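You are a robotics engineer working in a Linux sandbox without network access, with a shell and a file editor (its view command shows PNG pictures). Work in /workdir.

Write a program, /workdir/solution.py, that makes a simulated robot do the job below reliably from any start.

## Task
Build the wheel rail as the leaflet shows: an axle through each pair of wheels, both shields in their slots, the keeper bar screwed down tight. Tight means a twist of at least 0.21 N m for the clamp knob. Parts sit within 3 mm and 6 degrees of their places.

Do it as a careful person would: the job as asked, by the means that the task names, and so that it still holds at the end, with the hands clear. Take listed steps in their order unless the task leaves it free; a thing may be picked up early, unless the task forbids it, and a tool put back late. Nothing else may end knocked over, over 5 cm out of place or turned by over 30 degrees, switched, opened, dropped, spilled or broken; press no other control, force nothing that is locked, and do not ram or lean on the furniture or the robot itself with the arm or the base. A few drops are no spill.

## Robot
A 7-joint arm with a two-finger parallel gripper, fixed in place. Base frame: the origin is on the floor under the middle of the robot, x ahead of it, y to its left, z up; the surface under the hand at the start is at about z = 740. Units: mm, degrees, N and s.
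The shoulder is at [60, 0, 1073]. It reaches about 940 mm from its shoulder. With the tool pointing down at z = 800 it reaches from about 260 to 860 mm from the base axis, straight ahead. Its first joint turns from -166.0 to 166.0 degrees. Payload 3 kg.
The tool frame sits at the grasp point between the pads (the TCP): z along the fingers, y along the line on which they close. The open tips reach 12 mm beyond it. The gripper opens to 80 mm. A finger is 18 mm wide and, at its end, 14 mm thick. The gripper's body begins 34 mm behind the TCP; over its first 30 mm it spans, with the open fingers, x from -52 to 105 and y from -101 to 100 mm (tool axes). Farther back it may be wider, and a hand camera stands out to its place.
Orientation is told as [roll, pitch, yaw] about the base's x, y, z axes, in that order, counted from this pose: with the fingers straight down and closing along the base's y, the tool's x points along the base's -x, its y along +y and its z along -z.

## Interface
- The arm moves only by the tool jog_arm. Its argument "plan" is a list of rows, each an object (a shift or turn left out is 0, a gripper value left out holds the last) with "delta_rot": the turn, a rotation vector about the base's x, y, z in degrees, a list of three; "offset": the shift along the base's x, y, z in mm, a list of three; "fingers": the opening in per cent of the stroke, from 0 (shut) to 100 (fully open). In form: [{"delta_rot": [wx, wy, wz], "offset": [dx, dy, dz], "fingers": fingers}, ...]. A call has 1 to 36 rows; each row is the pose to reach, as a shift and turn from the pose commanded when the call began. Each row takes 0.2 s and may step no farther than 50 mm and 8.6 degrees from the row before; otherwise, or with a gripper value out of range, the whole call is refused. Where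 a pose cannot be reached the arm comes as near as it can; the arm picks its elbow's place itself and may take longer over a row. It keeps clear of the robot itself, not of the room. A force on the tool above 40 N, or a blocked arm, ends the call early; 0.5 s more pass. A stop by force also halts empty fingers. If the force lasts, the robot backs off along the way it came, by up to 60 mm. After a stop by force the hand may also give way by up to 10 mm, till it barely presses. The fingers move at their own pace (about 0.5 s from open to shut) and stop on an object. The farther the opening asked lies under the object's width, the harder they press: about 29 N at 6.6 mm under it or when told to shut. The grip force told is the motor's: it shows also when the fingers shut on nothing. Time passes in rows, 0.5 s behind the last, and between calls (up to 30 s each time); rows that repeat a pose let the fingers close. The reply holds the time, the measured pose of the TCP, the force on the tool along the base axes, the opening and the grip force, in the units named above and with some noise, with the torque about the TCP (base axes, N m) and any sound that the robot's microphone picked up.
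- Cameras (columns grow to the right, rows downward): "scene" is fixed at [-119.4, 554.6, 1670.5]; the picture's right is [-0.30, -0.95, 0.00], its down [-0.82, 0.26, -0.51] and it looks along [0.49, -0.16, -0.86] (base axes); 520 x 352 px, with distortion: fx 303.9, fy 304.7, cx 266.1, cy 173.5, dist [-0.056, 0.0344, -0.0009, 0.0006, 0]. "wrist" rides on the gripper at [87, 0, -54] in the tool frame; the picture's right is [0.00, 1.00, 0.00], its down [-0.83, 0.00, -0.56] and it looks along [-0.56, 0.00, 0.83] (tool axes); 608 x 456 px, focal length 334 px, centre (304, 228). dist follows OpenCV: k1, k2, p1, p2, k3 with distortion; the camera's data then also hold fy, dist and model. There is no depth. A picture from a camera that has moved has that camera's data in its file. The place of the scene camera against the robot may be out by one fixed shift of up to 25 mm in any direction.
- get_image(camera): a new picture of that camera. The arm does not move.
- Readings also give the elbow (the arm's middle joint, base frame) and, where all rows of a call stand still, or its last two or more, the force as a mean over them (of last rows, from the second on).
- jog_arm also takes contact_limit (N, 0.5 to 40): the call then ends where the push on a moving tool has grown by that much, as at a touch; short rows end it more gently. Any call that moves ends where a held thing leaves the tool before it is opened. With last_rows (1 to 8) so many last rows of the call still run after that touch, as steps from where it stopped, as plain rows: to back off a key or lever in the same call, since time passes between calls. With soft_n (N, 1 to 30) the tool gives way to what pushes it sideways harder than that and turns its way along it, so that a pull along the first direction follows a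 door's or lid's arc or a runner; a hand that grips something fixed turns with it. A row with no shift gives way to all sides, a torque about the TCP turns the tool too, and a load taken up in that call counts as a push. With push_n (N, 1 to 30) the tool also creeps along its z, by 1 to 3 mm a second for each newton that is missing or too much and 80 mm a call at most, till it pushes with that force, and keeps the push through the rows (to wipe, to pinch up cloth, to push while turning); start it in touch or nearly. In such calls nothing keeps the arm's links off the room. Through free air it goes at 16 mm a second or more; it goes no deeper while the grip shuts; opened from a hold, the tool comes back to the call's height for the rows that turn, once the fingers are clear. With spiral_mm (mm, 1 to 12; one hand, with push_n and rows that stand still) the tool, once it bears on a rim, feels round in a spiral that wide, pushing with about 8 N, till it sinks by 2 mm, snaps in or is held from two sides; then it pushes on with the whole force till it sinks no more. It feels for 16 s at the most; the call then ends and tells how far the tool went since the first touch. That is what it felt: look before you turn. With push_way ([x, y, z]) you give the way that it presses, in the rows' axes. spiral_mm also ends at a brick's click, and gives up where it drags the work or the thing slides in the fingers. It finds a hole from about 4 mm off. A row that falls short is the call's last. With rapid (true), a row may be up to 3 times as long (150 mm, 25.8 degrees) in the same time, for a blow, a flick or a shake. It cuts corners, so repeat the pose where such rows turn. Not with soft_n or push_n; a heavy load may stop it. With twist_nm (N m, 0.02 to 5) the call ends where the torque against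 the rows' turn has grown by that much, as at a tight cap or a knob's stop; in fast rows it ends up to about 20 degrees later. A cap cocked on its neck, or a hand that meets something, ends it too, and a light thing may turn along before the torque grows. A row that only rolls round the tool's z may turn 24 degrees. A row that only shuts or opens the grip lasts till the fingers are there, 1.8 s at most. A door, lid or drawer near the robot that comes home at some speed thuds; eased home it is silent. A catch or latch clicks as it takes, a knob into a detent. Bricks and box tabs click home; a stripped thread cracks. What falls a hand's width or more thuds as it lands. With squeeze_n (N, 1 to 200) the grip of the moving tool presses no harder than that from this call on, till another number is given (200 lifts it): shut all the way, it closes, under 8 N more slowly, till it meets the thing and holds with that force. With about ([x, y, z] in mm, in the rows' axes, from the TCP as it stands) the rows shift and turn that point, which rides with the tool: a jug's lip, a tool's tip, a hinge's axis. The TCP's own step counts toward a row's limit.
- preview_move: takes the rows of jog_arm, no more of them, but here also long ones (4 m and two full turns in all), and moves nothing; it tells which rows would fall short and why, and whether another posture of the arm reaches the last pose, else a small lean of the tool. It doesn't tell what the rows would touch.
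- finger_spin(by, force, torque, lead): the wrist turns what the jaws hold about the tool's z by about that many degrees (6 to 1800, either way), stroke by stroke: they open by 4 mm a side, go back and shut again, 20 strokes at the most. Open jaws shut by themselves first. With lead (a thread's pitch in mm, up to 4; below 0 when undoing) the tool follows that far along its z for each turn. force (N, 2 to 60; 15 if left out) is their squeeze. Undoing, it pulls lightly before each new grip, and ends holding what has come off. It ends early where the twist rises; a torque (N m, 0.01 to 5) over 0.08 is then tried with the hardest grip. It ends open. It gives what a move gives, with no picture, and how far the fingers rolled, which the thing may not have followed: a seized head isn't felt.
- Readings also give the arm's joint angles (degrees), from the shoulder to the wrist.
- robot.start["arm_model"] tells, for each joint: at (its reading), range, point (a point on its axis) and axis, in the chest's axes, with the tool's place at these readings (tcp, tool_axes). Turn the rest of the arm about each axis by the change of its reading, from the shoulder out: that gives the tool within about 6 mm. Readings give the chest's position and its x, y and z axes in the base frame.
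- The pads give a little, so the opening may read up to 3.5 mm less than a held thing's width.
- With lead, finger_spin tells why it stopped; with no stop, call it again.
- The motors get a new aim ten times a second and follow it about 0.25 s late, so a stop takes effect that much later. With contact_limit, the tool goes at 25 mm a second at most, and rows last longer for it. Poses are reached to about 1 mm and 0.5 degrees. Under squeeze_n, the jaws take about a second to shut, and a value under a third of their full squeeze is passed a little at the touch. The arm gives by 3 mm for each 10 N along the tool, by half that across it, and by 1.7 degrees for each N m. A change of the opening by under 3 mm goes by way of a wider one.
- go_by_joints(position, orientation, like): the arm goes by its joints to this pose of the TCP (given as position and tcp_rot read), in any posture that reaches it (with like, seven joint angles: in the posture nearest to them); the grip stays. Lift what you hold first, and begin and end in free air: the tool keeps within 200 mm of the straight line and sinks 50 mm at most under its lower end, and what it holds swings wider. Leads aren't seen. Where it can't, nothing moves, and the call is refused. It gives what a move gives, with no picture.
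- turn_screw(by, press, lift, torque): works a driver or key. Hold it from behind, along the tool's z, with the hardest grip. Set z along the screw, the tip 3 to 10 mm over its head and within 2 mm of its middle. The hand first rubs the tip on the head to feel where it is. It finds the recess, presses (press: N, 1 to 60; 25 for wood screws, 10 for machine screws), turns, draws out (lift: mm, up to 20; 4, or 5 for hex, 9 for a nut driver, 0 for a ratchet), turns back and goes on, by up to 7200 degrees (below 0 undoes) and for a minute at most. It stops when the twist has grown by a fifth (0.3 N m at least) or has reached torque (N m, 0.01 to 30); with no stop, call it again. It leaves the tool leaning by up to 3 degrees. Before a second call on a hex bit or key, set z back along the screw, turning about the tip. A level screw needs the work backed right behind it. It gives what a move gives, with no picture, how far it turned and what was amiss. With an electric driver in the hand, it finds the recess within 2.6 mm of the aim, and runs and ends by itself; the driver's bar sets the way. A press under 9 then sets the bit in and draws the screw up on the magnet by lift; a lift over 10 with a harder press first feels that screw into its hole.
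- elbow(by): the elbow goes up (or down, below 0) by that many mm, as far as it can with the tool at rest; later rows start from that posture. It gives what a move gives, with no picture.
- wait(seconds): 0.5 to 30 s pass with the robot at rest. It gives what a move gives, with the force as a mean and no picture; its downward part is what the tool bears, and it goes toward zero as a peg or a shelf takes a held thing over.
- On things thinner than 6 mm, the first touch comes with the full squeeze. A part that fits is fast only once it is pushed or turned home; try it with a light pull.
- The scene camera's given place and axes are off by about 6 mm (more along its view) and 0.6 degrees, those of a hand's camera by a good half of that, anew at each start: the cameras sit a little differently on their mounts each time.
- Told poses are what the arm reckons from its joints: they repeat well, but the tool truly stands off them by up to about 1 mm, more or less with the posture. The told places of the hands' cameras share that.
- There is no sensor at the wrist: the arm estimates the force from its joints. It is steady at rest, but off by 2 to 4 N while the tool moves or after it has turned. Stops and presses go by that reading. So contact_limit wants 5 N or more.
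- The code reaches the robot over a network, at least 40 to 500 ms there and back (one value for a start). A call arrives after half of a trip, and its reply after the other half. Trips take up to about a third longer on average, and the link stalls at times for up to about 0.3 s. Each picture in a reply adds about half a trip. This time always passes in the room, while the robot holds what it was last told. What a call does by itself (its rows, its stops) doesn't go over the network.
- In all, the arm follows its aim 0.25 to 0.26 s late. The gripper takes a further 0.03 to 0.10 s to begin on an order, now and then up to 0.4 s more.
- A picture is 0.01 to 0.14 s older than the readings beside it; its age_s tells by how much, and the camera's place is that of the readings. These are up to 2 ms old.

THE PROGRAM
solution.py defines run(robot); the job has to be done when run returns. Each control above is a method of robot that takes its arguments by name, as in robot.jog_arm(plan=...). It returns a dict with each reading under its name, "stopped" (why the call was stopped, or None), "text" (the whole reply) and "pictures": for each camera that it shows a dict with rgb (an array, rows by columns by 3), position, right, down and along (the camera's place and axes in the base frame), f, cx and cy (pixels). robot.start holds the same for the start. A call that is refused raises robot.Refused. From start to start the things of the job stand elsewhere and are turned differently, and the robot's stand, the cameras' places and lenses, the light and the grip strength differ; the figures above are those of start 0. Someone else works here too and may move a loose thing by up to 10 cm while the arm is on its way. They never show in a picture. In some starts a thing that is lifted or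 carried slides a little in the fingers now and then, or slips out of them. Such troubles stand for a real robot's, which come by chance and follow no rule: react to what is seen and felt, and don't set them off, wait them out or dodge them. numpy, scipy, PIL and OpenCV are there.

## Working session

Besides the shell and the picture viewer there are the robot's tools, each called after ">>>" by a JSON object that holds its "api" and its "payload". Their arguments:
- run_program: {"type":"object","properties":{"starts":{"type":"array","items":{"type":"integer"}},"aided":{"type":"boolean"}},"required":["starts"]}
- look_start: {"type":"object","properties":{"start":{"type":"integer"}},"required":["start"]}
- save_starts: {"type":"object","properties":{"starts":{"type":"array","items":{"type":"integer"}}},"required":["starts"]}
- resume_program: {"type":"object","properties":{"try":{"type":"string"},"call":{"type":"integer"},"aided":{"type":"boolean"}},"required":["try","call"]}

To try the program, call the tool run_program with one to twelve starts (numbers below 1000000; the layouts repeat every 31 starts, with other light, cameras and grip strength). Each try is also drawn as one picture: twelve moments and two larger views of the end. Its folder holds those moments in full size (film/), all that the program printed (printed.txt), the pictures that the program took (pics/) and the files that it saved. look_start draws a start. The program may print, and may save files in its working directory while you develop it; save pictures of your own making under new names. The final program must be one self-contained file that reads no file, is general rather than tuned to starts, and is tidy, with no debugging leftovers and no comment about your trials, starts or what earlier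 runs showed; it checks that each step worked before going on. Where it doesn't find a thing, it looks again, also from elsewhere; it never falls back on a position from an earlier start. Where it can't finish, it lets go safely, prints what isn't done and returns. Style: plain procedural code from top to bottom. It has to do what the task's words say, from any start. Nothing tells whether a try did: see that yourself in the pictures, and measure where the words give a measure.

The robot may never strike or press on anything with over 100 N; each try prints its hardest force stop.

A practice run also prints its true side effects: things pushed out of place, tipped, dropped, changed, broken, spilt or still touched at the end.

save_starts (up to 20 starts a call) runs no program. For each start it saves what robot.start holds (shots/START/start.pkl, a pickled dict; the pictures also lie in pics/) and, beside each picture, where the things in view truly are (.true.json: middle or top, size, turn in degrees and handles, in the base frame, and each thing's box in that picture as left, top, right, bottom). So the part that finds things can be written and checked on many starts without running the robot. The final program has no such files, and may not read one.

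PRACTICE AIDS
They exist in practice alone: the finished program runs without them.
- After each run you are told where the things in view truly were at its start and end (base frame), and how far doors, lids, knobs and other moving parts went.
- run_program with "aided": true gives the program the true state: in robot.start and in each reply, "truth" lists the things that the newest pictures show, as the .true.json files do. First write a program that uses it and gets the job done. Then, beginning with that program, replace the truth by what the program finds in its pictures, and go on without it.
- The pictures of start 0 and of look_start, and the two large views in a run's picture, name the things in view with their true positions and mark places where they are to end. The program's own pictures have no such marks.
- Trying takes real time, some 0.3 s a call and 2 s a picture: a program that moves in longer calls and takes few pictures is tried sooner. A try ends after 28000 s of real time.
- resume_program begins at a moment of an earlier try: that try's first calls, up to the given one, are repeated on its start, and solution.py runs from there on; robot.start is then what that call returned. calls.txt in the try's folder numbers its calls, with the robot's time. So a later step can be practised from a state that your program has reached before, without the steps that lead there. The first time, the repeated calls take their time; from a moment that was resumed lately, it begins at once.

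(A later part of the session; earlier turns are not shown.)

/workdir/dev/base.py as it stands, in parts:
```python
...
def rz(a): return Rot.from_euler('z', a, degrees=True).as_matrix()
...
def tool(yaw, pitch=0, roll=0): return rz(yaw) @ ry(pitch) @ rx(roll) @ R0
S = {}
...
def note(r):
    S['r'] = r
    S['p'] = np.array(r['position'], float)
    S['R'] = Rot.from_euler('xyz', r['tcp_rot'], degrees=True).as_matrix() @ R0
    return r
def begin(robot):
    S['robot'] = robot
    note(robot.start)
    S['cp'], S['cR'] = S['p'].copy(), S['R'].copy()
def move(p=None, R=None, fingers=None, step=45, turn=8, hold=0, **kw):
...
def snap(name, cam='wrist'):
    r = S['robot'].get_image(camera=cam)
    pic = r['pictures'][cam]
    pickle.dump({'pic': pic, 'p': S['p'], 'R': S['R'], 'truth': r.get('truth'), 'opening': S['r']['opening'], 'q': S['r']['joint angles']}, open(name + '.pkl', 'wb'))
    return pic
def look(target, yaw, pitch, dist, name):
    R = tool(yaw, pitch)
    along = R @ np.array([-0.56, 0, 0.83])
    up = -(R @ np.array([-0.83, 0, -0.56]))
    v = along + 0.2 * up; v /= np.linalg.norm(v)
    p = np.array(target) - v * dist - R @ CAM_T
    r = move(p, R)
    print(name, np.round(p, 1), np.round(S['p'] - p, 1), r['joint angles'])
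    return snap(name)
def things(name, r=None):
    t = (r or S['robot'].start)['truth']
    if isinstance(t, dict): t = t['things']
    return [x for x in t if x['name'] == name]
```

View /workdir/view/a.png

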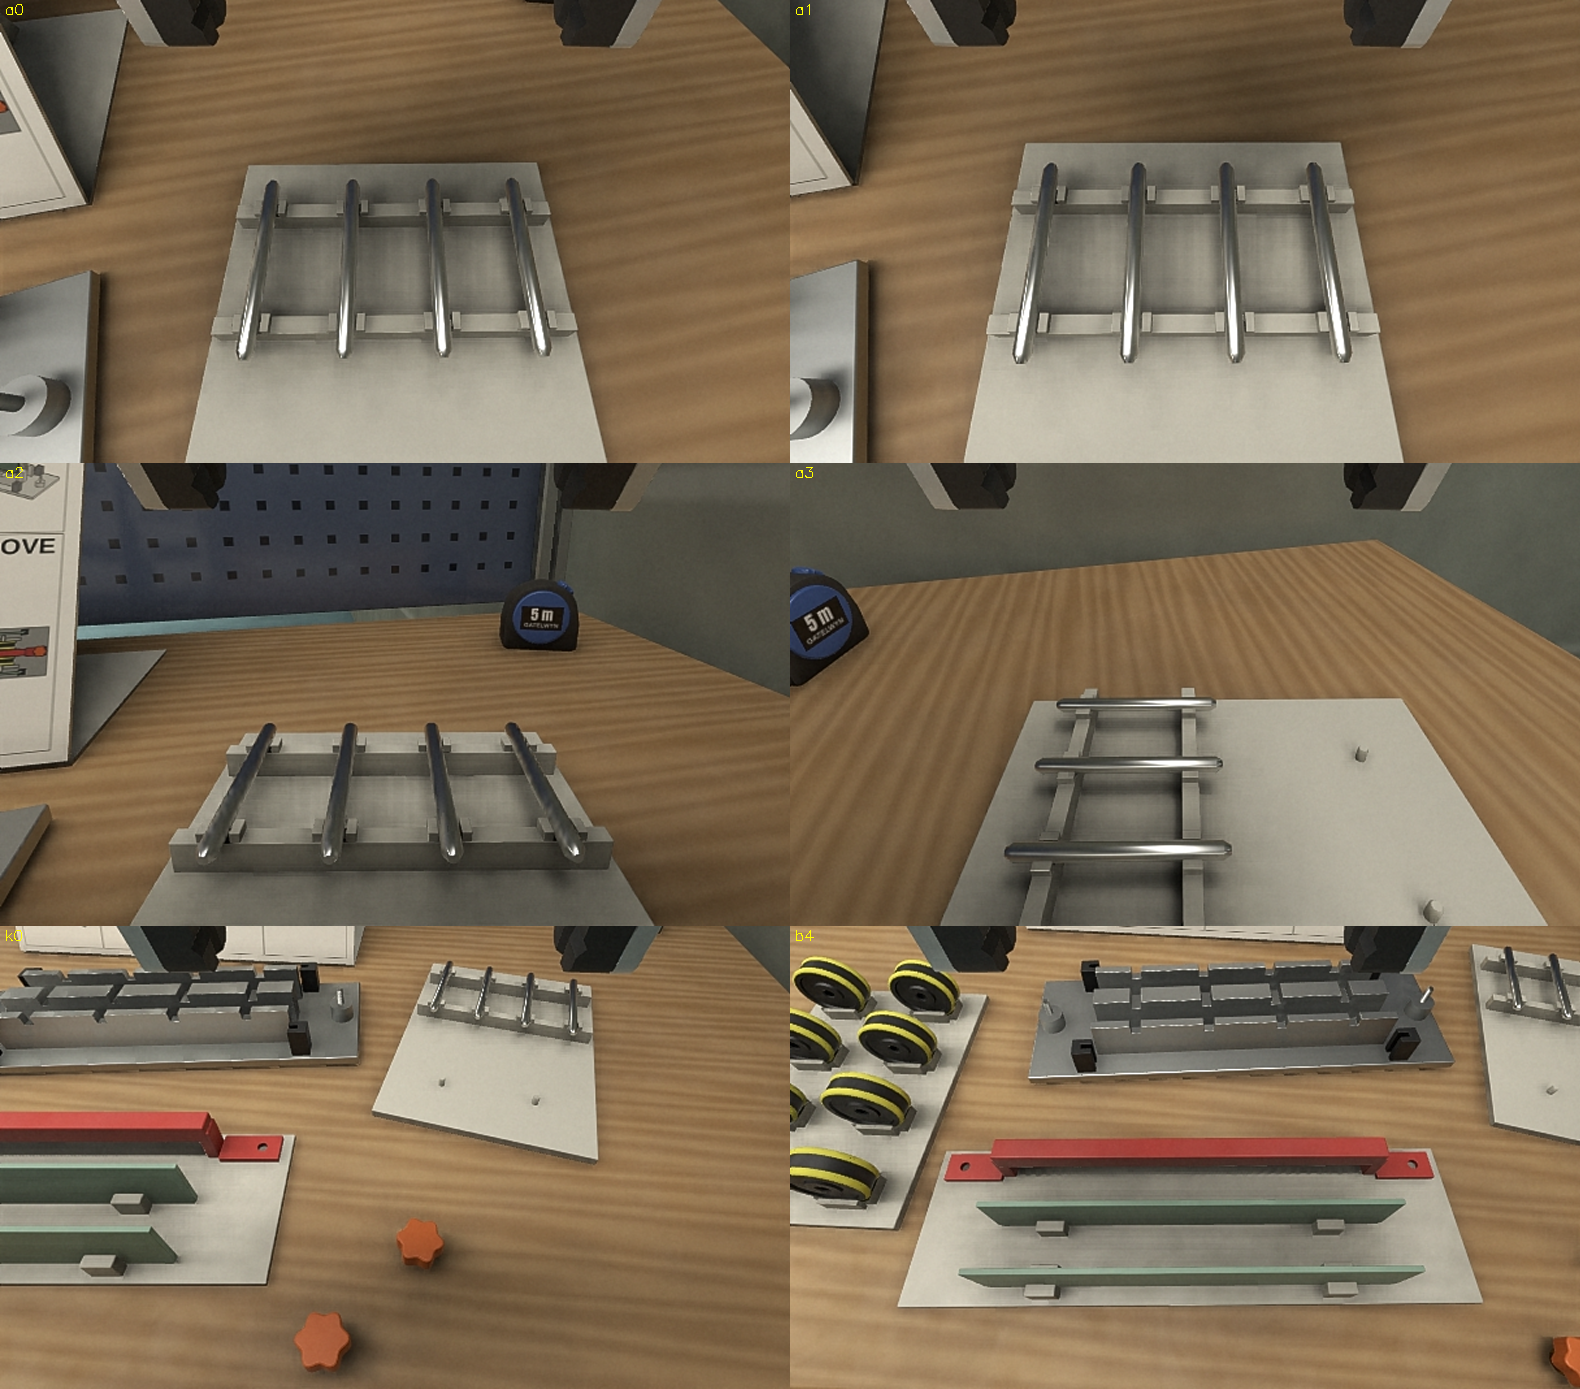

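View /workdir/view/b.png

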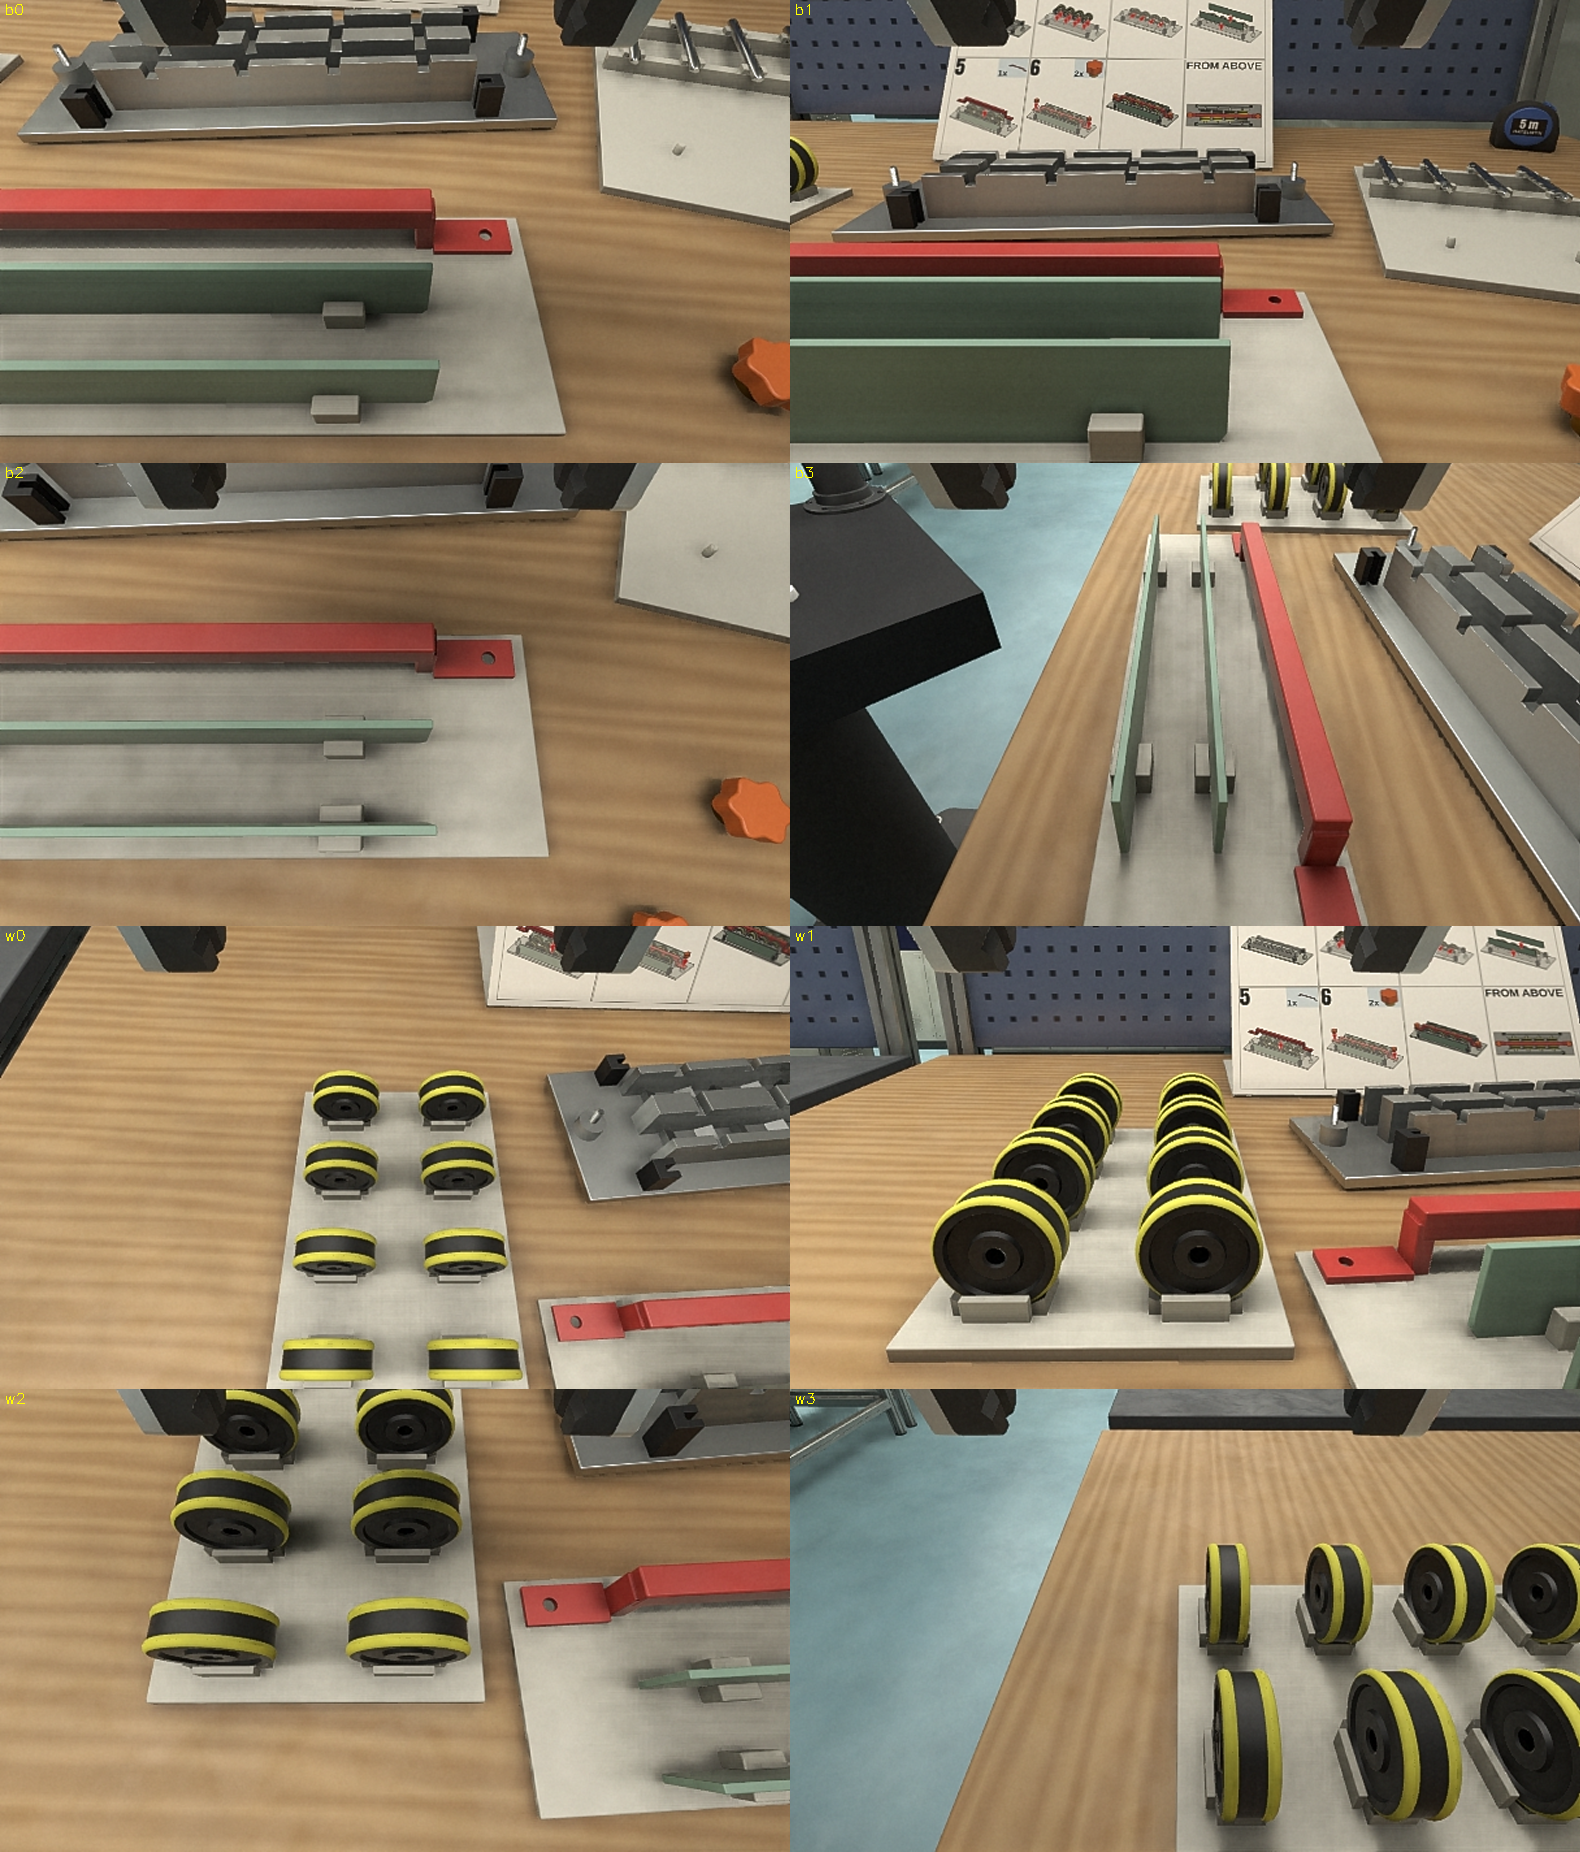

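```bash
cd /workdir; cat > dev/ortho_all.py <<'E'
import pickle,cv2,numpy as np,json
def proj(pic,P):
    d=P-pic['position']; z=d@pic['along']; x=d@pic['right']/z; y=d@pic['down']/z
    if 'dist' in pic:
        k1,k2,p1,p2,k3=pic['dist']; r2=x*x+y*y; k=1+k1*r2+k2*r2*r2+k3*r2**3
        x,y=x*k+2*p1*x*y+p2*(r2+2*x*x), y*k+p1*(r2+2*y*y)+2*p2*x*y
    return pic['cx']+pic['f']*x, pic['cy']+pic.get('fy',pic['f'])*y
ims=[]
for s in range(32):
    if s==31: ims.append(ims[0]*0);break
    d=pickle.load(open(f'shots/{s}/start.pkl','rb')); pic=d['pictures']['scene']
    a=0 if s in (9,16) else np.pi/4
    n=np.array([np.cos(a),np.sin(a),0]);u=np.array([np.sin(a),-np.cos(a),0])
    U,N=np.meshgrid(np.arange(-600,660,2.8),np.arange(950,280,-2.8))
    P=U[...,None]*u+N[...,None]*n+[0,0,755]
    x,y=proj(pic,P)
    im=cv2.remap(pic['rgb'][:,:,::-1],x.astype('f'),y.astype('f'),cv2.INTER_CUBIC)
    cv2.putText(im,str(s),(5,20),0,.7,(0,255,255),2)
    ims.append(im)
    if s<31: print(s,pic['model'],pic['f'],pic['dist'],end=' | ')
cv2.imwrite('view/a.png',np.vstack([np.hstack(ims[i:i+4]) for i in range(0,32,4)]))
E
python3 dev/ortho_all.py
```

```text
0 radial 303.9 [-0.056   0.0344 -0.0009  0.0006  0.    ] | 1 radial 335.9 [-0.056   0.0344 -0.0009  0.0006  0.    ] | 2 radial 407.0 [-0.056   0.0344 -0.0009  0.0006  0.    ] | 3 radial 408.9 [-0.056   0.0344 -0.0009  0.0006  0.    ] | 4 radial 353.4 [-0.056   0.0344 -0.0009  0.0006  0.    ] | 5 radial 302.5 [-0.056   0.0344 -0.0009  0.0006  0.    ] | 6 radial 381.6 [-0.056   0.0344 -0.0009  0.0006  0.    ] | 7 radial 291.6 [-0.056   0.0344 -0.0009  0.0006  0.    ] | 8 radial 441.4 [-0.056   0.0344 -0.0009  0.0006  0.    ] | 9 radial 340.3 [-0.056   0.0344 -0.0009  0.0006  0.    ] | 10 radial 345.1 [-0.056   0.0344 -0.0009  0.0006  0.    ]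 | 11 radial 379.4 [-0.056   0.0344 -0.0009  0.0006  0.    ] | 12 radial 306.0 [-0.056   0.0344 -0.0009  0.0006  0.    ] | 13 radial 369.6 [-0.056   0.0344 -0.0009  0.0006  0.    ] | 14 radial 390.1 [-0.056   0.0344 -0.0009  0.0006  0.    ] | 15 radial 404.6 [-0.056   0.0344 -0.0009  0.0006  0.    ] | 16 radial 374.4 [-0.056   0.0344 -0.0009  0.0006  0.    ] | 17 radial 319.6 [-0.056   0.0344 -0.0009  0.0006  0.    ] | 18 radial 345.4 [-0.056   0.0344 -0.0009  0.0006  0.    ] | 19 radial 451.8 [-0.056   0.0344 -0.0009  0.0006  0.    ] | 20 radial 451.8 [-0.056   0.0344 -0.0009  0.0006  0.    ] | 21 radial 338.8 [-0.056   0.0344 -0.0009  0.0006  0.    ] | 22 radial 370.7 [-0.056   0.0344 -0.0009  0.0006  0.    ] | 23 radial 382.6 [-0.056   0.0344 -0.0009  0.0006  0.    ] | 24 radial 312.8 [-0.056   0.0344 -0.0009  0.0006  0.    ] | 25 radial 336.0 [-0.056   0.0344 -0.0009  0.0006  0.    ] | 26 radial 322.0 [-0.056   0.0344 -0.0009  0.0006  0.    ] | 27 radial 451.8 [-0.056   0.0344 -0.0009  0.0006  0.    ] | 28 radial 359.6 [-0.056   0.0344 -0.0009  0.0006  0.    ] | 29 radial 313.7 [-0.056   0.0344 -0.0009  0.0006  0.    ] | 30 radial 398.2 [-0.056   0.0344 -0.0009  0.0006  0.    ] | 
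```

View /workdir/view/a.png

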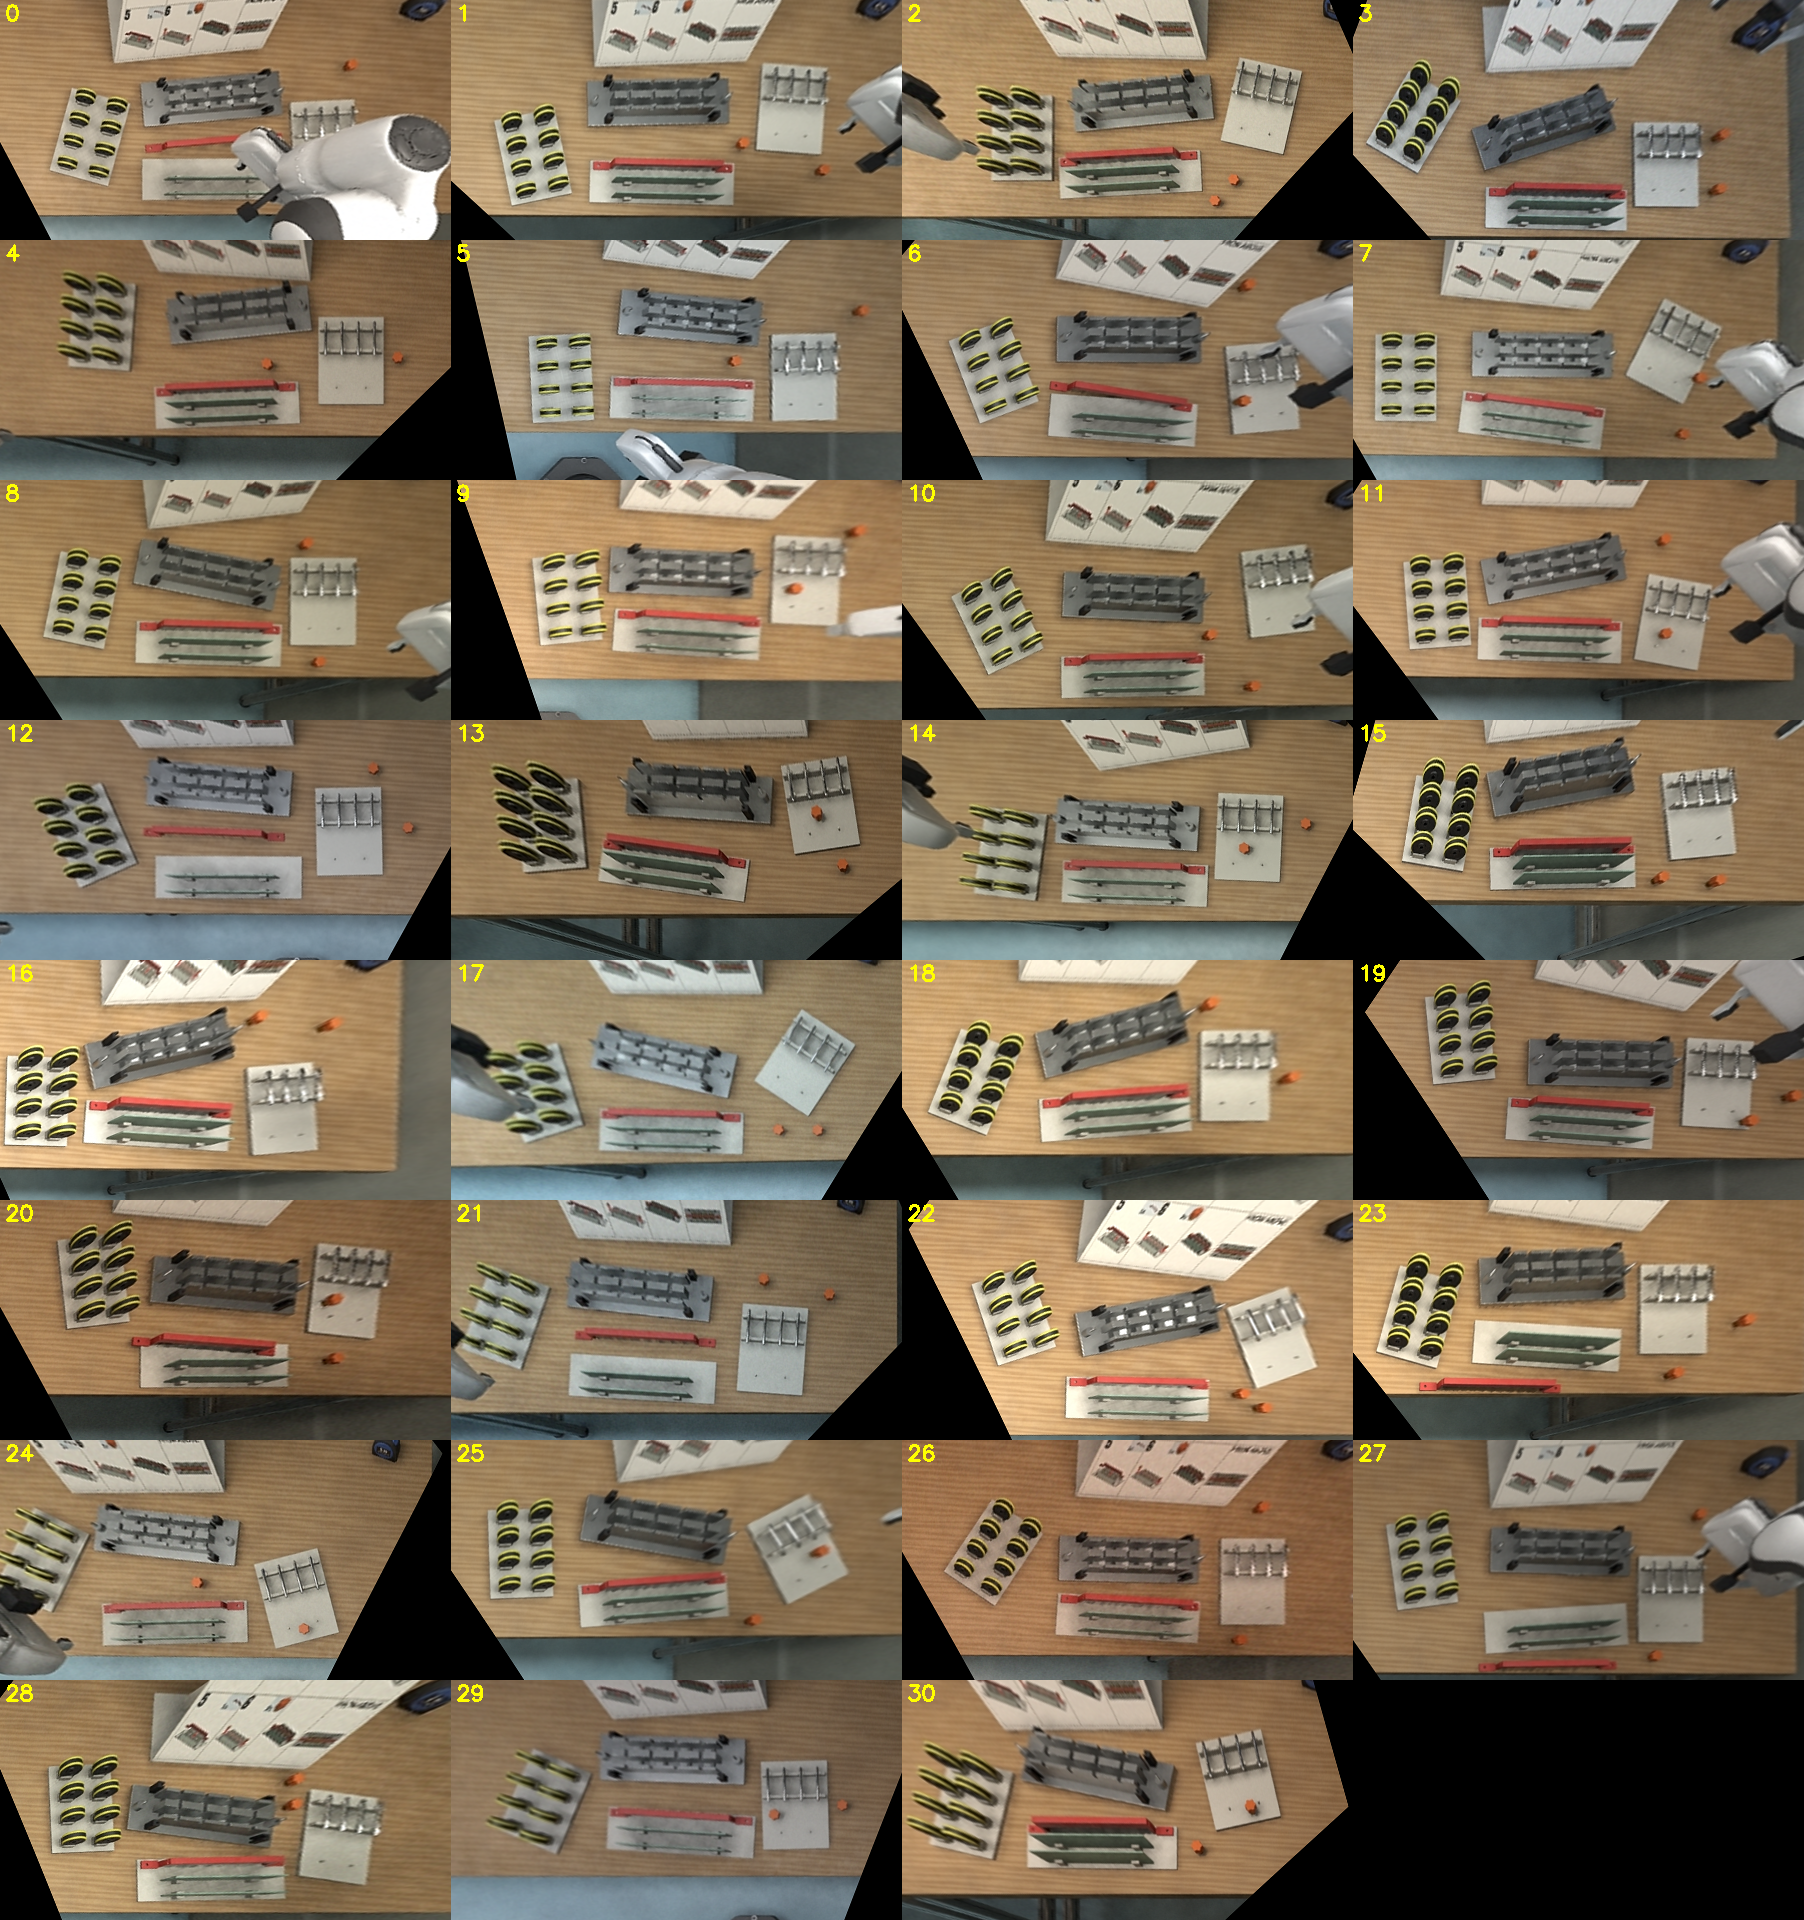

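```bash
cd /workdir; cat > dev/tri.py <<'E'
import pickle,numpy as np
from scipy.spatial.transform import Rotation as Rot
def load(n): return pickle.load(open(f'runs/006_start2/{n}.pkl','rb'))
def ray(n,x,y):
    p=load(n)['pic']; u,v=607-x,455-y
    d=p['along']+p['right']*(u-p['cx'])/p['f']+p['down']*(v-p['cy'])/p['f']
    return p['position'],d/np.linalg.norm(d)
def tri(obs):
    A=np.zeros((3,3));b=np.zeros(3);rs=[ray(*o) for o in obs]
    for o,d in rs:
        M=np.eye(3)-np.outer(d,d);A+=M;b+=M@o
    P=np.linalg.solve(A,b)
    return P,max(np.linalg.norm(np.cross(P-o,d)) for o,d in rs)
names=['f1','f2','f3','f4','f5','f6','f8','f9']
def m(x,y):
    c=int(x//912);r=int(y//489)
    return names[r*2+c],(x-c*912+.5)/1.5-.5,(y-r*489+.5)/1.5-.5+130
F=Rot.from_euler('z',-40,degrees=True).as_matrix()
def show(name,*pts):
    P,e=tri([m(*p) for p in pts]);print(name,np.round(F.T@(P-[524,416,740]),1),round(e,1))
if __name__=='__main__':
  show('plate near right',(1597,933),(730,1454),(1686,1383),(1150,1944))
  show('plate far right',(1556,581),(624,1125),(1582,1945),(629,1777))
  show('stud top',(1564,733),(643,1196),(1566,1183),(1366,1840))
  show('post near top outer',(1481,953),(586,1413),(1545,1297),(1173,1752))
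  show('post near top inner',(1417,899),(507,1347),(1475,1264),(1238,1708))
  show('near rib top outer',(1418,880),(508,1313),(1471,1228),(1244,1692))
  show('mid rib top near',(1416,765),(499,1212),(1455,1182),(1338,1691))
  show('mid rib top far',(1413,703),(494,1165),(1392,1691))
  show('notch4 floor right',(1295,875),(375,1328),(1362,1254))
  show('notch4 floor left',(1268,875),(345,1328),(1335,1254))
  show('plate near left',(178,488),(1138,452))
  show('stud left',(262,226),(1168,253))
  for n in names:
    d=load(n);p=d['pic'];print(n,np.round(d['R'].T@(p['position']-d['p']),2),np.round(d['R'].T@p['along'],4),np.round(d['R'].T@p['right'],4),p['age_s'],p['position'])
E
python3 dev/tri.py
```

```text
plate near right [194.9 -60.2   9.2] 1.2
plate far right [195.5  62.    8.1] 0.9
stud top [178.5   0.6  41.8] 1.4
post near top outer [151.2 -57.8  37.6] 1.1
post near top inner [134.6 -42.9  37. ] 2.5
near rib top outer [134.3 -37.9  45.9] 1.7
mid rib top near [134.2  -8.4  46.1] 1.6
mid rib top far [134.    9.1  44.5] 1.2
notch4 floor right [100.4 -38.8  38.7] 0.2
notch4 floor left [ 92.5 -38.8  38.5] 0.4
plate near left [-192.9  -63.3   11.1] 0.1
stud left [-178.3   -2.7   41.9] 0.2
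f1 [ 86.12   0.11 -53.34] [-5.622e-01  3.000e-04  8.270e-01] [ 2.e-04  1.e+00 -3.e-04] 0.035 [373.8 424.4 906.7]
f2 [ 85.88  -0.43 -53.66] [-0.5619  0.      0.8272] [-1.e-04  1.e+00 -2.e-04] 0.022 [424.1 482.8 933.2]
f3 [ 85.91  -0.83 -53.55] [-0.5629 -0.0016  0.8265] [-0.0013  1.      0.001 ] 0.031 [516.4 405.9 933.1]
f4 [ 85.72  -0.71 -53.92] [-0.5626 -0.0013  0.8268] [-1.2e-03  1.0e+00  7.0e-04] 0.051 [608.  328.6 932.4]
f5 [ 85.93  -0.66 -53.43] [-5.613e-01  1.000e-04  8.276e-01] [-3.e-04  1.e+00 -4.e-04] 0.028 [558.5 269.2 906.7]
f6 [ 86.23  -0.87 -52.93] [-5.618e-01 -4.000e-04  8.273e-01] [-6.e-04  1.e+00  1.e-04] 0.025 [493.5 222.6 870.2]
f8 [ 86.84  -0.63 -53.1 ] [-5.626e-01 -5.000e-04  8.267e-01] [-8.e-04  1.e+00 -0.e+00] 0.047 [657.1 242.7 994.2]
f9 [ 87.03  -0.72 -53.29] [-5.620e-01 -4.000e-04  8.271e-01] [-8.e-04  1.e+00 -1.e-04] 0.041 [698.8 270.1 914.9]
```

```bash
cd /workdir; python3 - <<'E'
s=open('dev/base.py').read()
s=s.replace("""    r = move(p, R)
    print(name,""","""    r = move(p, R)
    r = note(S['robot'].wait(seconds=0.6))
    print(name,""")
open('dev/base.py','w').write(s)
E
cat dev/base.py > solution.py; cat >> solution.py <<'E'
def err(tag):
    print(tag, S['r']['clock'], np.round(S['p'] - S['cp'], 2), np.round(Rot.from_matrix(S['R'] @ S['cR'].T).as_rotvec(degrees=True), 2), S['r']['ft_force'], S['r']['torque'], S['r']['opening'])
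def run(robot):
    begin(robot)
    f = things('wheel rail frame')[0]
    c = np.array(f['centre'])
    F = rz(-40); u = F[:,0]; n = F[:,1]
    note(robot.wait(seconds=0.5)); err('start')
    move(c + [0, 0, 100], tool(50)); err('mv')
    for i in range(4):
        note(robot.wait(seconds=0.5)); err('w')
    for d in ([.3,0,0],[.3,0,0],[.3,0,0],[-.3,0,0],[-.3,0,0],[0,.5,0],[0,-.5,0],[0,0,-10],[0,0,10], [10,0,0], [-10,0,0]):
        move(S['cp'] + d); err(str(d))
        note(robot.wait(seconds=0.5)); err('   w')
    look(c, 50, 0, 260, 'f0')
    look(c - u*120, 50, -10, 170, 'f1')
    look(c - u*120, 50, 18, 170, 'f2')
    look(c - u*130, -40, 0, 170, 'f10')
    look(c, 50, 18, 170, 'f3')
    look(c + u*120, 50, 18, 170, 'f4')
    look(c + u*120, 50, -10, 170, 'f5')
    look(c + u*100, 50, -25, 170, 'f6')
    look(c + u*130, 100, 0, 170, 'f8')
    look(c + u*130, 140, 0, 170, 'f9')
    look(c + u*130, 180, 0, 190, 'f11')
    move(c + [0, 0, 150], tool(140)); 
    for g in (80, 40, 20, 8, 0):
        move(fingers=g); print(S['r']['opening'], S['r']['grip_force']); snap('g%d' % g)
    snap('scene', 'scene')
    print(robot.preview_move(plan=[{'offset': [500, 0, 0]}])['text'])
    print(move(S['cp'] + [500, -100, 0])['text'])
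E
```

```text
(no output)
```

>>> {"api": "run_program", "payload": {"starts": [2], "aided": true}}

```text
start 2: the program ran to its end; ended at 71 s after 75 calls; force stops 0; side effects: none; picture: runs/007_start2/film.png
truly, at the start (base frame, mm): wheel rail frame middle [524.0, 416.0, 764.0], turned 140.0 degrees; rail wheel middle [120.0, 554.0, 779.0], turned -45.0 degrees; rail wheel middle [182.0, 492.0, 779.0], turned -45.0 degrees; rail wheel middle [164.0, 598.0, 779.0], turned -45.0 degrees; rail wheel middle [226.0, 536.0, 779.0], turned -45.0 degrees; rail wheel middle [207.0, 642.0, 779.0], turned -45.0 degrees; rail wheel middle [270.0, 580.0, 779.0], turned -45.0 degrees; rail wheel middle [251.0, 686.0, 779.0], turned -45.0 degrees; rail wheel middle [313.0, 624.0, 779.0], turned -45.0 degrees; steel axle middle [762.0, 260.0, 766.0], turned -58.0 degrees; steel axle middle [785.0, 223.0, 766.0], turned -58.0 degrees; steel axle middle [809.0, 186.0, 766.0], turned -58.0 degrees; steel axle middle [832.0, 148.0, 766.0], turned -58.0 degrees; side shield middle [329.0, 270.0, 768.0], turned -42.0 degrees; side shield middle [357.0, 301.0, 768.0], turned -42.0 degrees; keeper bar middle [386.0, 334.0, 764.0], turned -42.0 degrees
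truly, at the end (base frame, mm): wheel rail frame middle [524.0, 416.0, 764.0], turned 140.0 degrees; steel axle middle [762.0, 260.0, 766.0], turned -58.0 degrees; steel axle middle [785.0, 223.0, 766.0], turned -58.0 degrees; steel axle middle [809.0, 186.0, 766.0], turned -58.0 degrees; steel axle middle [832.0, 148.0, 766.0], turned -58.0 degrees; side shield middle [329.0, 270.0, 768.0], turned -42.0 degrees; side shield middle [357.0, 301.0, 768.0], turned -42.0 degrees; keeper bar middle [386.0, 334.0, 764.0], turned -42.0 degrees; clamp knob middle [553.0, 78.0, 751.0], turned 7.0 degrees; clamp knob middle [475.0, 73.0, 751.0], turned -101.0 degrees; axle board middle [755.0, 177.0, 753.0], turned -58.0 degrees; leaflet middle [663.0, 600.0, 873.0], turned -46.0 degrees; tape measure middle [1089.0, 212.0, 773.0], turned -65.0 degrees
] [-1.0, 3.1, -0.7] [-0.27, -0.02, -0.18] 79.9
   w 20.4 [ 0.   0.3 -0.3] [-0.21 -0.09 -0.1 ] [-1.3, 3.0, -0.9] [-0.28, 0.0, -0.2] 79.9
[0, 0, -10] 21.2 [ 0.1  0.1 -0.3] [-0.21 -0.09 -0.1 ] [0.6, 3.1, -0.4] [-0.23, 0.11, -0.12] 79.9
   w 22.2 [-0.1  0.1 -0.2] [-0.21 -0.09 -0.1 ] [0.5, 3.0, -0.2] [-0.25, 0.08, -0.16] 79.9
[0, 0, 10] 23.0 [-0.5 -0.1  0.1] [-0.21 -0.09 -0.1 ] [1.3, 1.5, -1.0] [-0.29, 0.14, -0.26] 79.9
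   w 24.1 [-0.2  0.   0.2] [-0.21 -0.09 -0.1 ] [1.9, 1.5, -1.4] [-0.3, 0.12, -0.2] 79.9
[10, 0, 0] 24.8 [ 0.  -0.3 -0.4] [-0.21 -0.09 -0.1 ] [0.9, 2.6, -0.7] [-0.32, -0.04, 0.01] 79.9
   w 25.9 [ 0.  -0.4 -0.2] [-0.21 -0.09 -0.1 ] [0.8, 2.2, -0.4] [-0.32, 0.01, 0.02] 79.9
[-10, 0, 0] 26.7 [ 0.2 -0.4 -0.1] [-0.21 -0.09 -0.1 ] [0.0, 2.1, -1.3] [-0.13, 0.21, -0.04] 79.9
   w 27.7 [ 0.3 -0.1  0.1] [-0.21 -0.09 -0.1 ] [-0.2, 2.0, -1.2] [-0.18, 0.21, -0.08] 79.9
f0 [515.4 405.8 949.9] [-0.3 -0.1  0.2] [48.3, 18.5, -6.9, 112.6, 2.6, 49.1, -9.9]
f1 [434.1 495.6 869. ] [0.1 0.1 0.4] [56.2, 25.2, -3.2, 119.5, 1.8, 25.4, 1.8]
f2 [465.6 533.1 855.2] [ 0.2 -0.4  0.1] [55.4, 46.9, -4.0, 77.7, 3.7, 73.6, 0.4]
f10 [440.8 485.8 866.8] [0.1 0.6 0.2] [70.7, 29.2, -19.6, 112.0, 14.4, 41.2, 82.7]
f3 [557.5 455.9 855.2] [ 0.4  0.3 -0.3] [46.7, 48.1, -5.1, 75.7, 1.7, 74.2, -8.0]
f4 [649.4 378.8 855.2] [-0.6  0.8  1.1] [38.4, 53.7, -6.8, 65.8, 0.6, 78.2, -16.6]
f5 [618.  341.3 869. ] [-0.4  0.2  0. ] [35.2, 29.9, -4.1, 111.2, 10.5, 30.0, -26.8]
f6 [585.1 333.3 866.2] [ 0.4  0.6 -0.4] [22.6, 25.7, 11.9, 126.1, 25.2, 5.6, -42.5]
f8 [619.9 353.5 866.8] [0.3 0.3 0.1] [27.6, 34.3, 5.2, 101.0, -4.2, 45.0, -65.0]
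f9 [607.2 346.2 866.8] [-0.2  0.6 -0.2] [21.9, 32.5, 11.4, 104.9, -9.3, 43.4, -101.3]
f11 [609.9 332.4 885.3] [-0.   0.2  0.1] [13.0, 30.9, 19.8, 106.0, -14.1, 45.3, -139.9]
79.9 0.0
40.0 0.0
20.2 0.0
7.9 0.0
0.0 27.9
would fall short: row 1 (row 1: the arm is stretched; short by 274.0 mm and 0.0 degrees; no clear posture reaches the last pose from here)
clock: 71.1
position: [778.2, 364.5, 913.5]
tcp_rot: [0.0, 0.0, 139.8]
ft_force: [-0.8, 7.8, 0.5]
torque: [-0.94, -0.07, -0.18]
opening: 0.0
grip_force: 28.1
joint angles: [24.6, 73.3, 9.3, 23.8, -9.0, 83.1, -111.4]
elbow: [351.1, 147.8, 1085.8]
out of reach, approached as far as the arm can: row 7 (row 7: the arm is stretched; short by 38.0 mm and 0.0 degrees)
joints allow a turn about the tool's z of: [230.0, -100.0]
chest position: [0.0, 0.1, 1073.0]
chest axes: [[1.0, 0.0, 0.0], [0.0, 1.0, 0.0], [0.0, 0.0, 1.0]]
```

```bash
cd /workdir; head -50 $(ls -d runs/* | tail -1)/printed.txt
```

```text
start 1.1 [ 0.1 -0.1  0. ] [ 0.   0.  -0.1] [-0.1, -0.2, 0.0] [0.02, 0.0, -0.05] 79.9
mv 3.3 [ 0.4 -0.7 -0.5] [-0.22  0.05  0.  ] [-1.1, 2.7, -1.0] [-0.43, 0.01, -0.06] 79.9
w 4.4 [ 0.1 -0.4 -0.3] [-0.21 -0.09 -0.1 ] [-0.8, 2.2, -1.2] [-0.39, -0.03, -0.13] 79.9
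w 5.5 [ 0.1 -0.4 -0.3] [-0.21 -0.09 -0.1 ] [-0.6, 2.2, -1.4] [-0.35, -0.01, -0.09] 79.9
w 6.5 [ 0.1 -0.4 -0.3] [-0.21 -0.09 -0.1 ] [-0.8, 2.0, -1.1] [-0.33, -0.02, -0.12] 79.9
w 7.6 [ 0.1 -0.4 -0.3] [-0.21 -0.09 -0.1 ] [-0.8, 2.0, -0.9] [-0.32, -0.03, -0.09] 79.9
[0.3, 0, 0] 8.3 [-0.2 -0.4 -0.3] [-0.21 -0.09 -0.1 ] [-0.9, 2.0, -0.8] [-0.34, -0.02, -0.08] 79.9
   w 9.4 [-0.2 -0.4 -0.3] [-0.21 -0.09 -0.1 ] [-0.8, 1.9, -1.0] [-0.32, 0.0, -0.12] 79.9
[0.3, 0, 0] 10.2 [-0.5 -0.4 -0.3] [-0.21 -0.09 -0.1 ] [-0.8, 2.1, -0.9] [-0.34, -0.03, -0.08] 79.9
   w 11.2 [-0.5 -0.4 -0.3] [-0.21 -0.09 -0.1 ] [-0.7, 2.2, -1.1] [-0.36, 0.0, -0.08] 79.9
[0.3, 0, 0] 12.0 [ 0.2 -0.5 -0.3] [-0.21 -0.09 -0.1 ] [-1.0, 2.6, -0.8] [-0.33, -0.02, -0.02] 79.9
   w 13.1 [ 0.2 -0.5 -0.3] [-0.21 -0.09 -0.1 ] [-0.8, 2.7, -0.4] [-0.36, -0.01, -0.08] 79.9
[-0.3, 0, 0] 13.8 [ 0.5 -0.5 -0.3] [-0.21 -0.09 -0.1 ] [-1.0, 2.7, -0.4] [-0.35, 0.01, -0.09] 79.9
   w 14.9 [ 0.5 -0.5 -0.3] [-0.21 -0.09 -0.1 ] [-0.9, 2.7, -0.5] [-0.33, 0.01, -0.08] 79.9
[-0.3, 0, 0] 15.7 [-0.1  0.3 -0.4] [-0.21 -0.09 -0.1 ] [-0.7, 3.1, -0.8] [-0.34, 0.01, -0.1] 79.9
   w 16.7 [ 0.   0.3 -0.3] [-0.21 -0.09 -0.1 ] [-0.8, 3.0, -0.8] [-0.28, 0.0, -0.1] 79.9
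[0, 0.5, 0] 17.5 [ 0.  -0.2 -0.3] [-0.21 -0.09 -0.1 ] [-1.0, 3.1, -0.8] [-0.26, -0.06, -0.13] 79.9
   w 18.6 [ 0.  -0.2 -0.3] [-0.21 -0.09 -0.1 ] [-1.1, 3.0, -0.7] [-0.24, -0.05, -0.17] 79.9
[0, -0.5, 0] 19.3 [ 0.   0.3 -0.3] [-0.21 -0.09 -0.1 ] [-1.0, 3.1, -0.7] [-0.27, -0.02, -0.18] 79.9
   w 20.4 [ 0.   0.3 -0.3] [-0.21 -0.09 -0.1 ] [-1.3, 3.0, -0.9] [-0.28, 0.0, -0.2] 79.9
[0, 0, -10] 21.2 [ 0.1  0.1 -0.3] [-0.21 -0.09 -0.1 ] [0.6, 3.1, -0.4] [-0.23, 0.11, -0.12] 79.9
   w 22.2 [-0.1  0.1 -0.2] [-0.21 -0.09 -0.1 ] [0.5, 3.0, -0.2] [-0.25, 0.08, -0.16] 79.9
[0, 0, 10] 23.0 [-0.5 -0.1  0.1] [-0.21 -0.09 -0.1 ] [1.3, 1.5, -1.0] [-0.29, 0.14, -0.26] 79.9
   w 24.1 [-0.2  0.   0.2] [-0.21 -0.09 -0.1 ] [1.9, 1.5, -1.4] [-0.3, 0.12, -0.2] 79.9
[10, 0, 0] 24.8 [ 0.  -0.3 -0.4] [-0.21 -0.09 -0.1 ] [0.9, 2.6, -0.7] [-0.32, -0.04, 0.01] 79.9
   w 25.9 [ 0.  -0.4 -0.2] [-0.21 -0.09 -0.1 ] [0.8, 2.2, -0.4] [-0.32, 0.01, 0.02] 79.9
[-10, 0, 0] 26.7 [ 0.2 -0.4 -0.1] [-0.21 -0.09 -0.1 ] [0.0, 2.1, -1.3] [-0.13, 0.21, -0.04] 79.9
   w 27.7 [ 0.3 -0.1  0.1] [-0.21 -0.09 -0.1 ] [-0.2, 2.0, -1.2] [-0.18, 0.21, -0.08] 79.9
f0 [515.4 405.8 949.9] [-0.3 -0.1  0.2] [48.3, 18.5, -6.9, 112.6, 2.6, 49.1, -9.9]
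f1 [434.1 495.6 869. ] [0.1 0.1 0.4] [56.2, 25.2, -3.2, 119.5, 1.8, 25.4, 1.8]
f2 [465.6 533.1 855.2] [ 0.2 -0.4  0.1] [55.4, 46.9, -4.0, 77.7, 3.7, 73.6, 0.4]
f10 [440.8 485.8 866.8] [0.1 0.6 0.2] [70.7, 29.2, -19.6, 112.0, 14.4, 41.2, 82.7]
f3 [557.5 455.9 855.2] [ 0.4  0.3 -0.3] [46.7, 48.1, -5.1, 75.7, 1.7, 74.2, -8.0]
f4 [649.4 378.8 855.2] [-0.6  0.8  1.1] [38.4, 53.7, -6.8, 65.8, 0.6, 78.2, -16.6]
f5 [618.  341.3 869. ] [-0.4  0.2  0. ] [35.2, 29.9, -4.1, 111.2, 10.5, 30.0, -26.8]
f6 [585.1 333.3 866.2] [ 0.4  0.6 -0.4] [22.6, 25.7, 11.9, 126.1, 25.2, 5.6, -42.5]
f8 [619.9 353.5 866.8] [0.3 0.3 0.1] [27.6, 34.3, 5.2, 101.0, -4.2, 45.0, -65.0]
f9 [607.2 346.2 866.8] [-0.2  0.6 -0.2] [21.9, 32.5, 11.4, 104.9, -9.3, 43.4, -101.3]
f11 [609.9 332.4 885.3] [-0.   0.2  0.1] [13.0, 30.9, 19.8, 106.0, -14.1, 45.3, -139.9]
79.9 0.0
40.0 0.0
20.2 0.0
7.9 0.0
0.0 27.9
would fall short: row 1 (row 1: the arm is stretched; short by 274.0 mm and 0.0 degrees; no clear posture reaches the last pose from here)
clock: 71.1
position: [778.2, 364.5, 913.5]
tcp_rot: [0.0, 0.0, 139.8]
ft_force: [-0.8, 7.8, 0.5]
torque: [-0.94, -0.07, -0.18]
```

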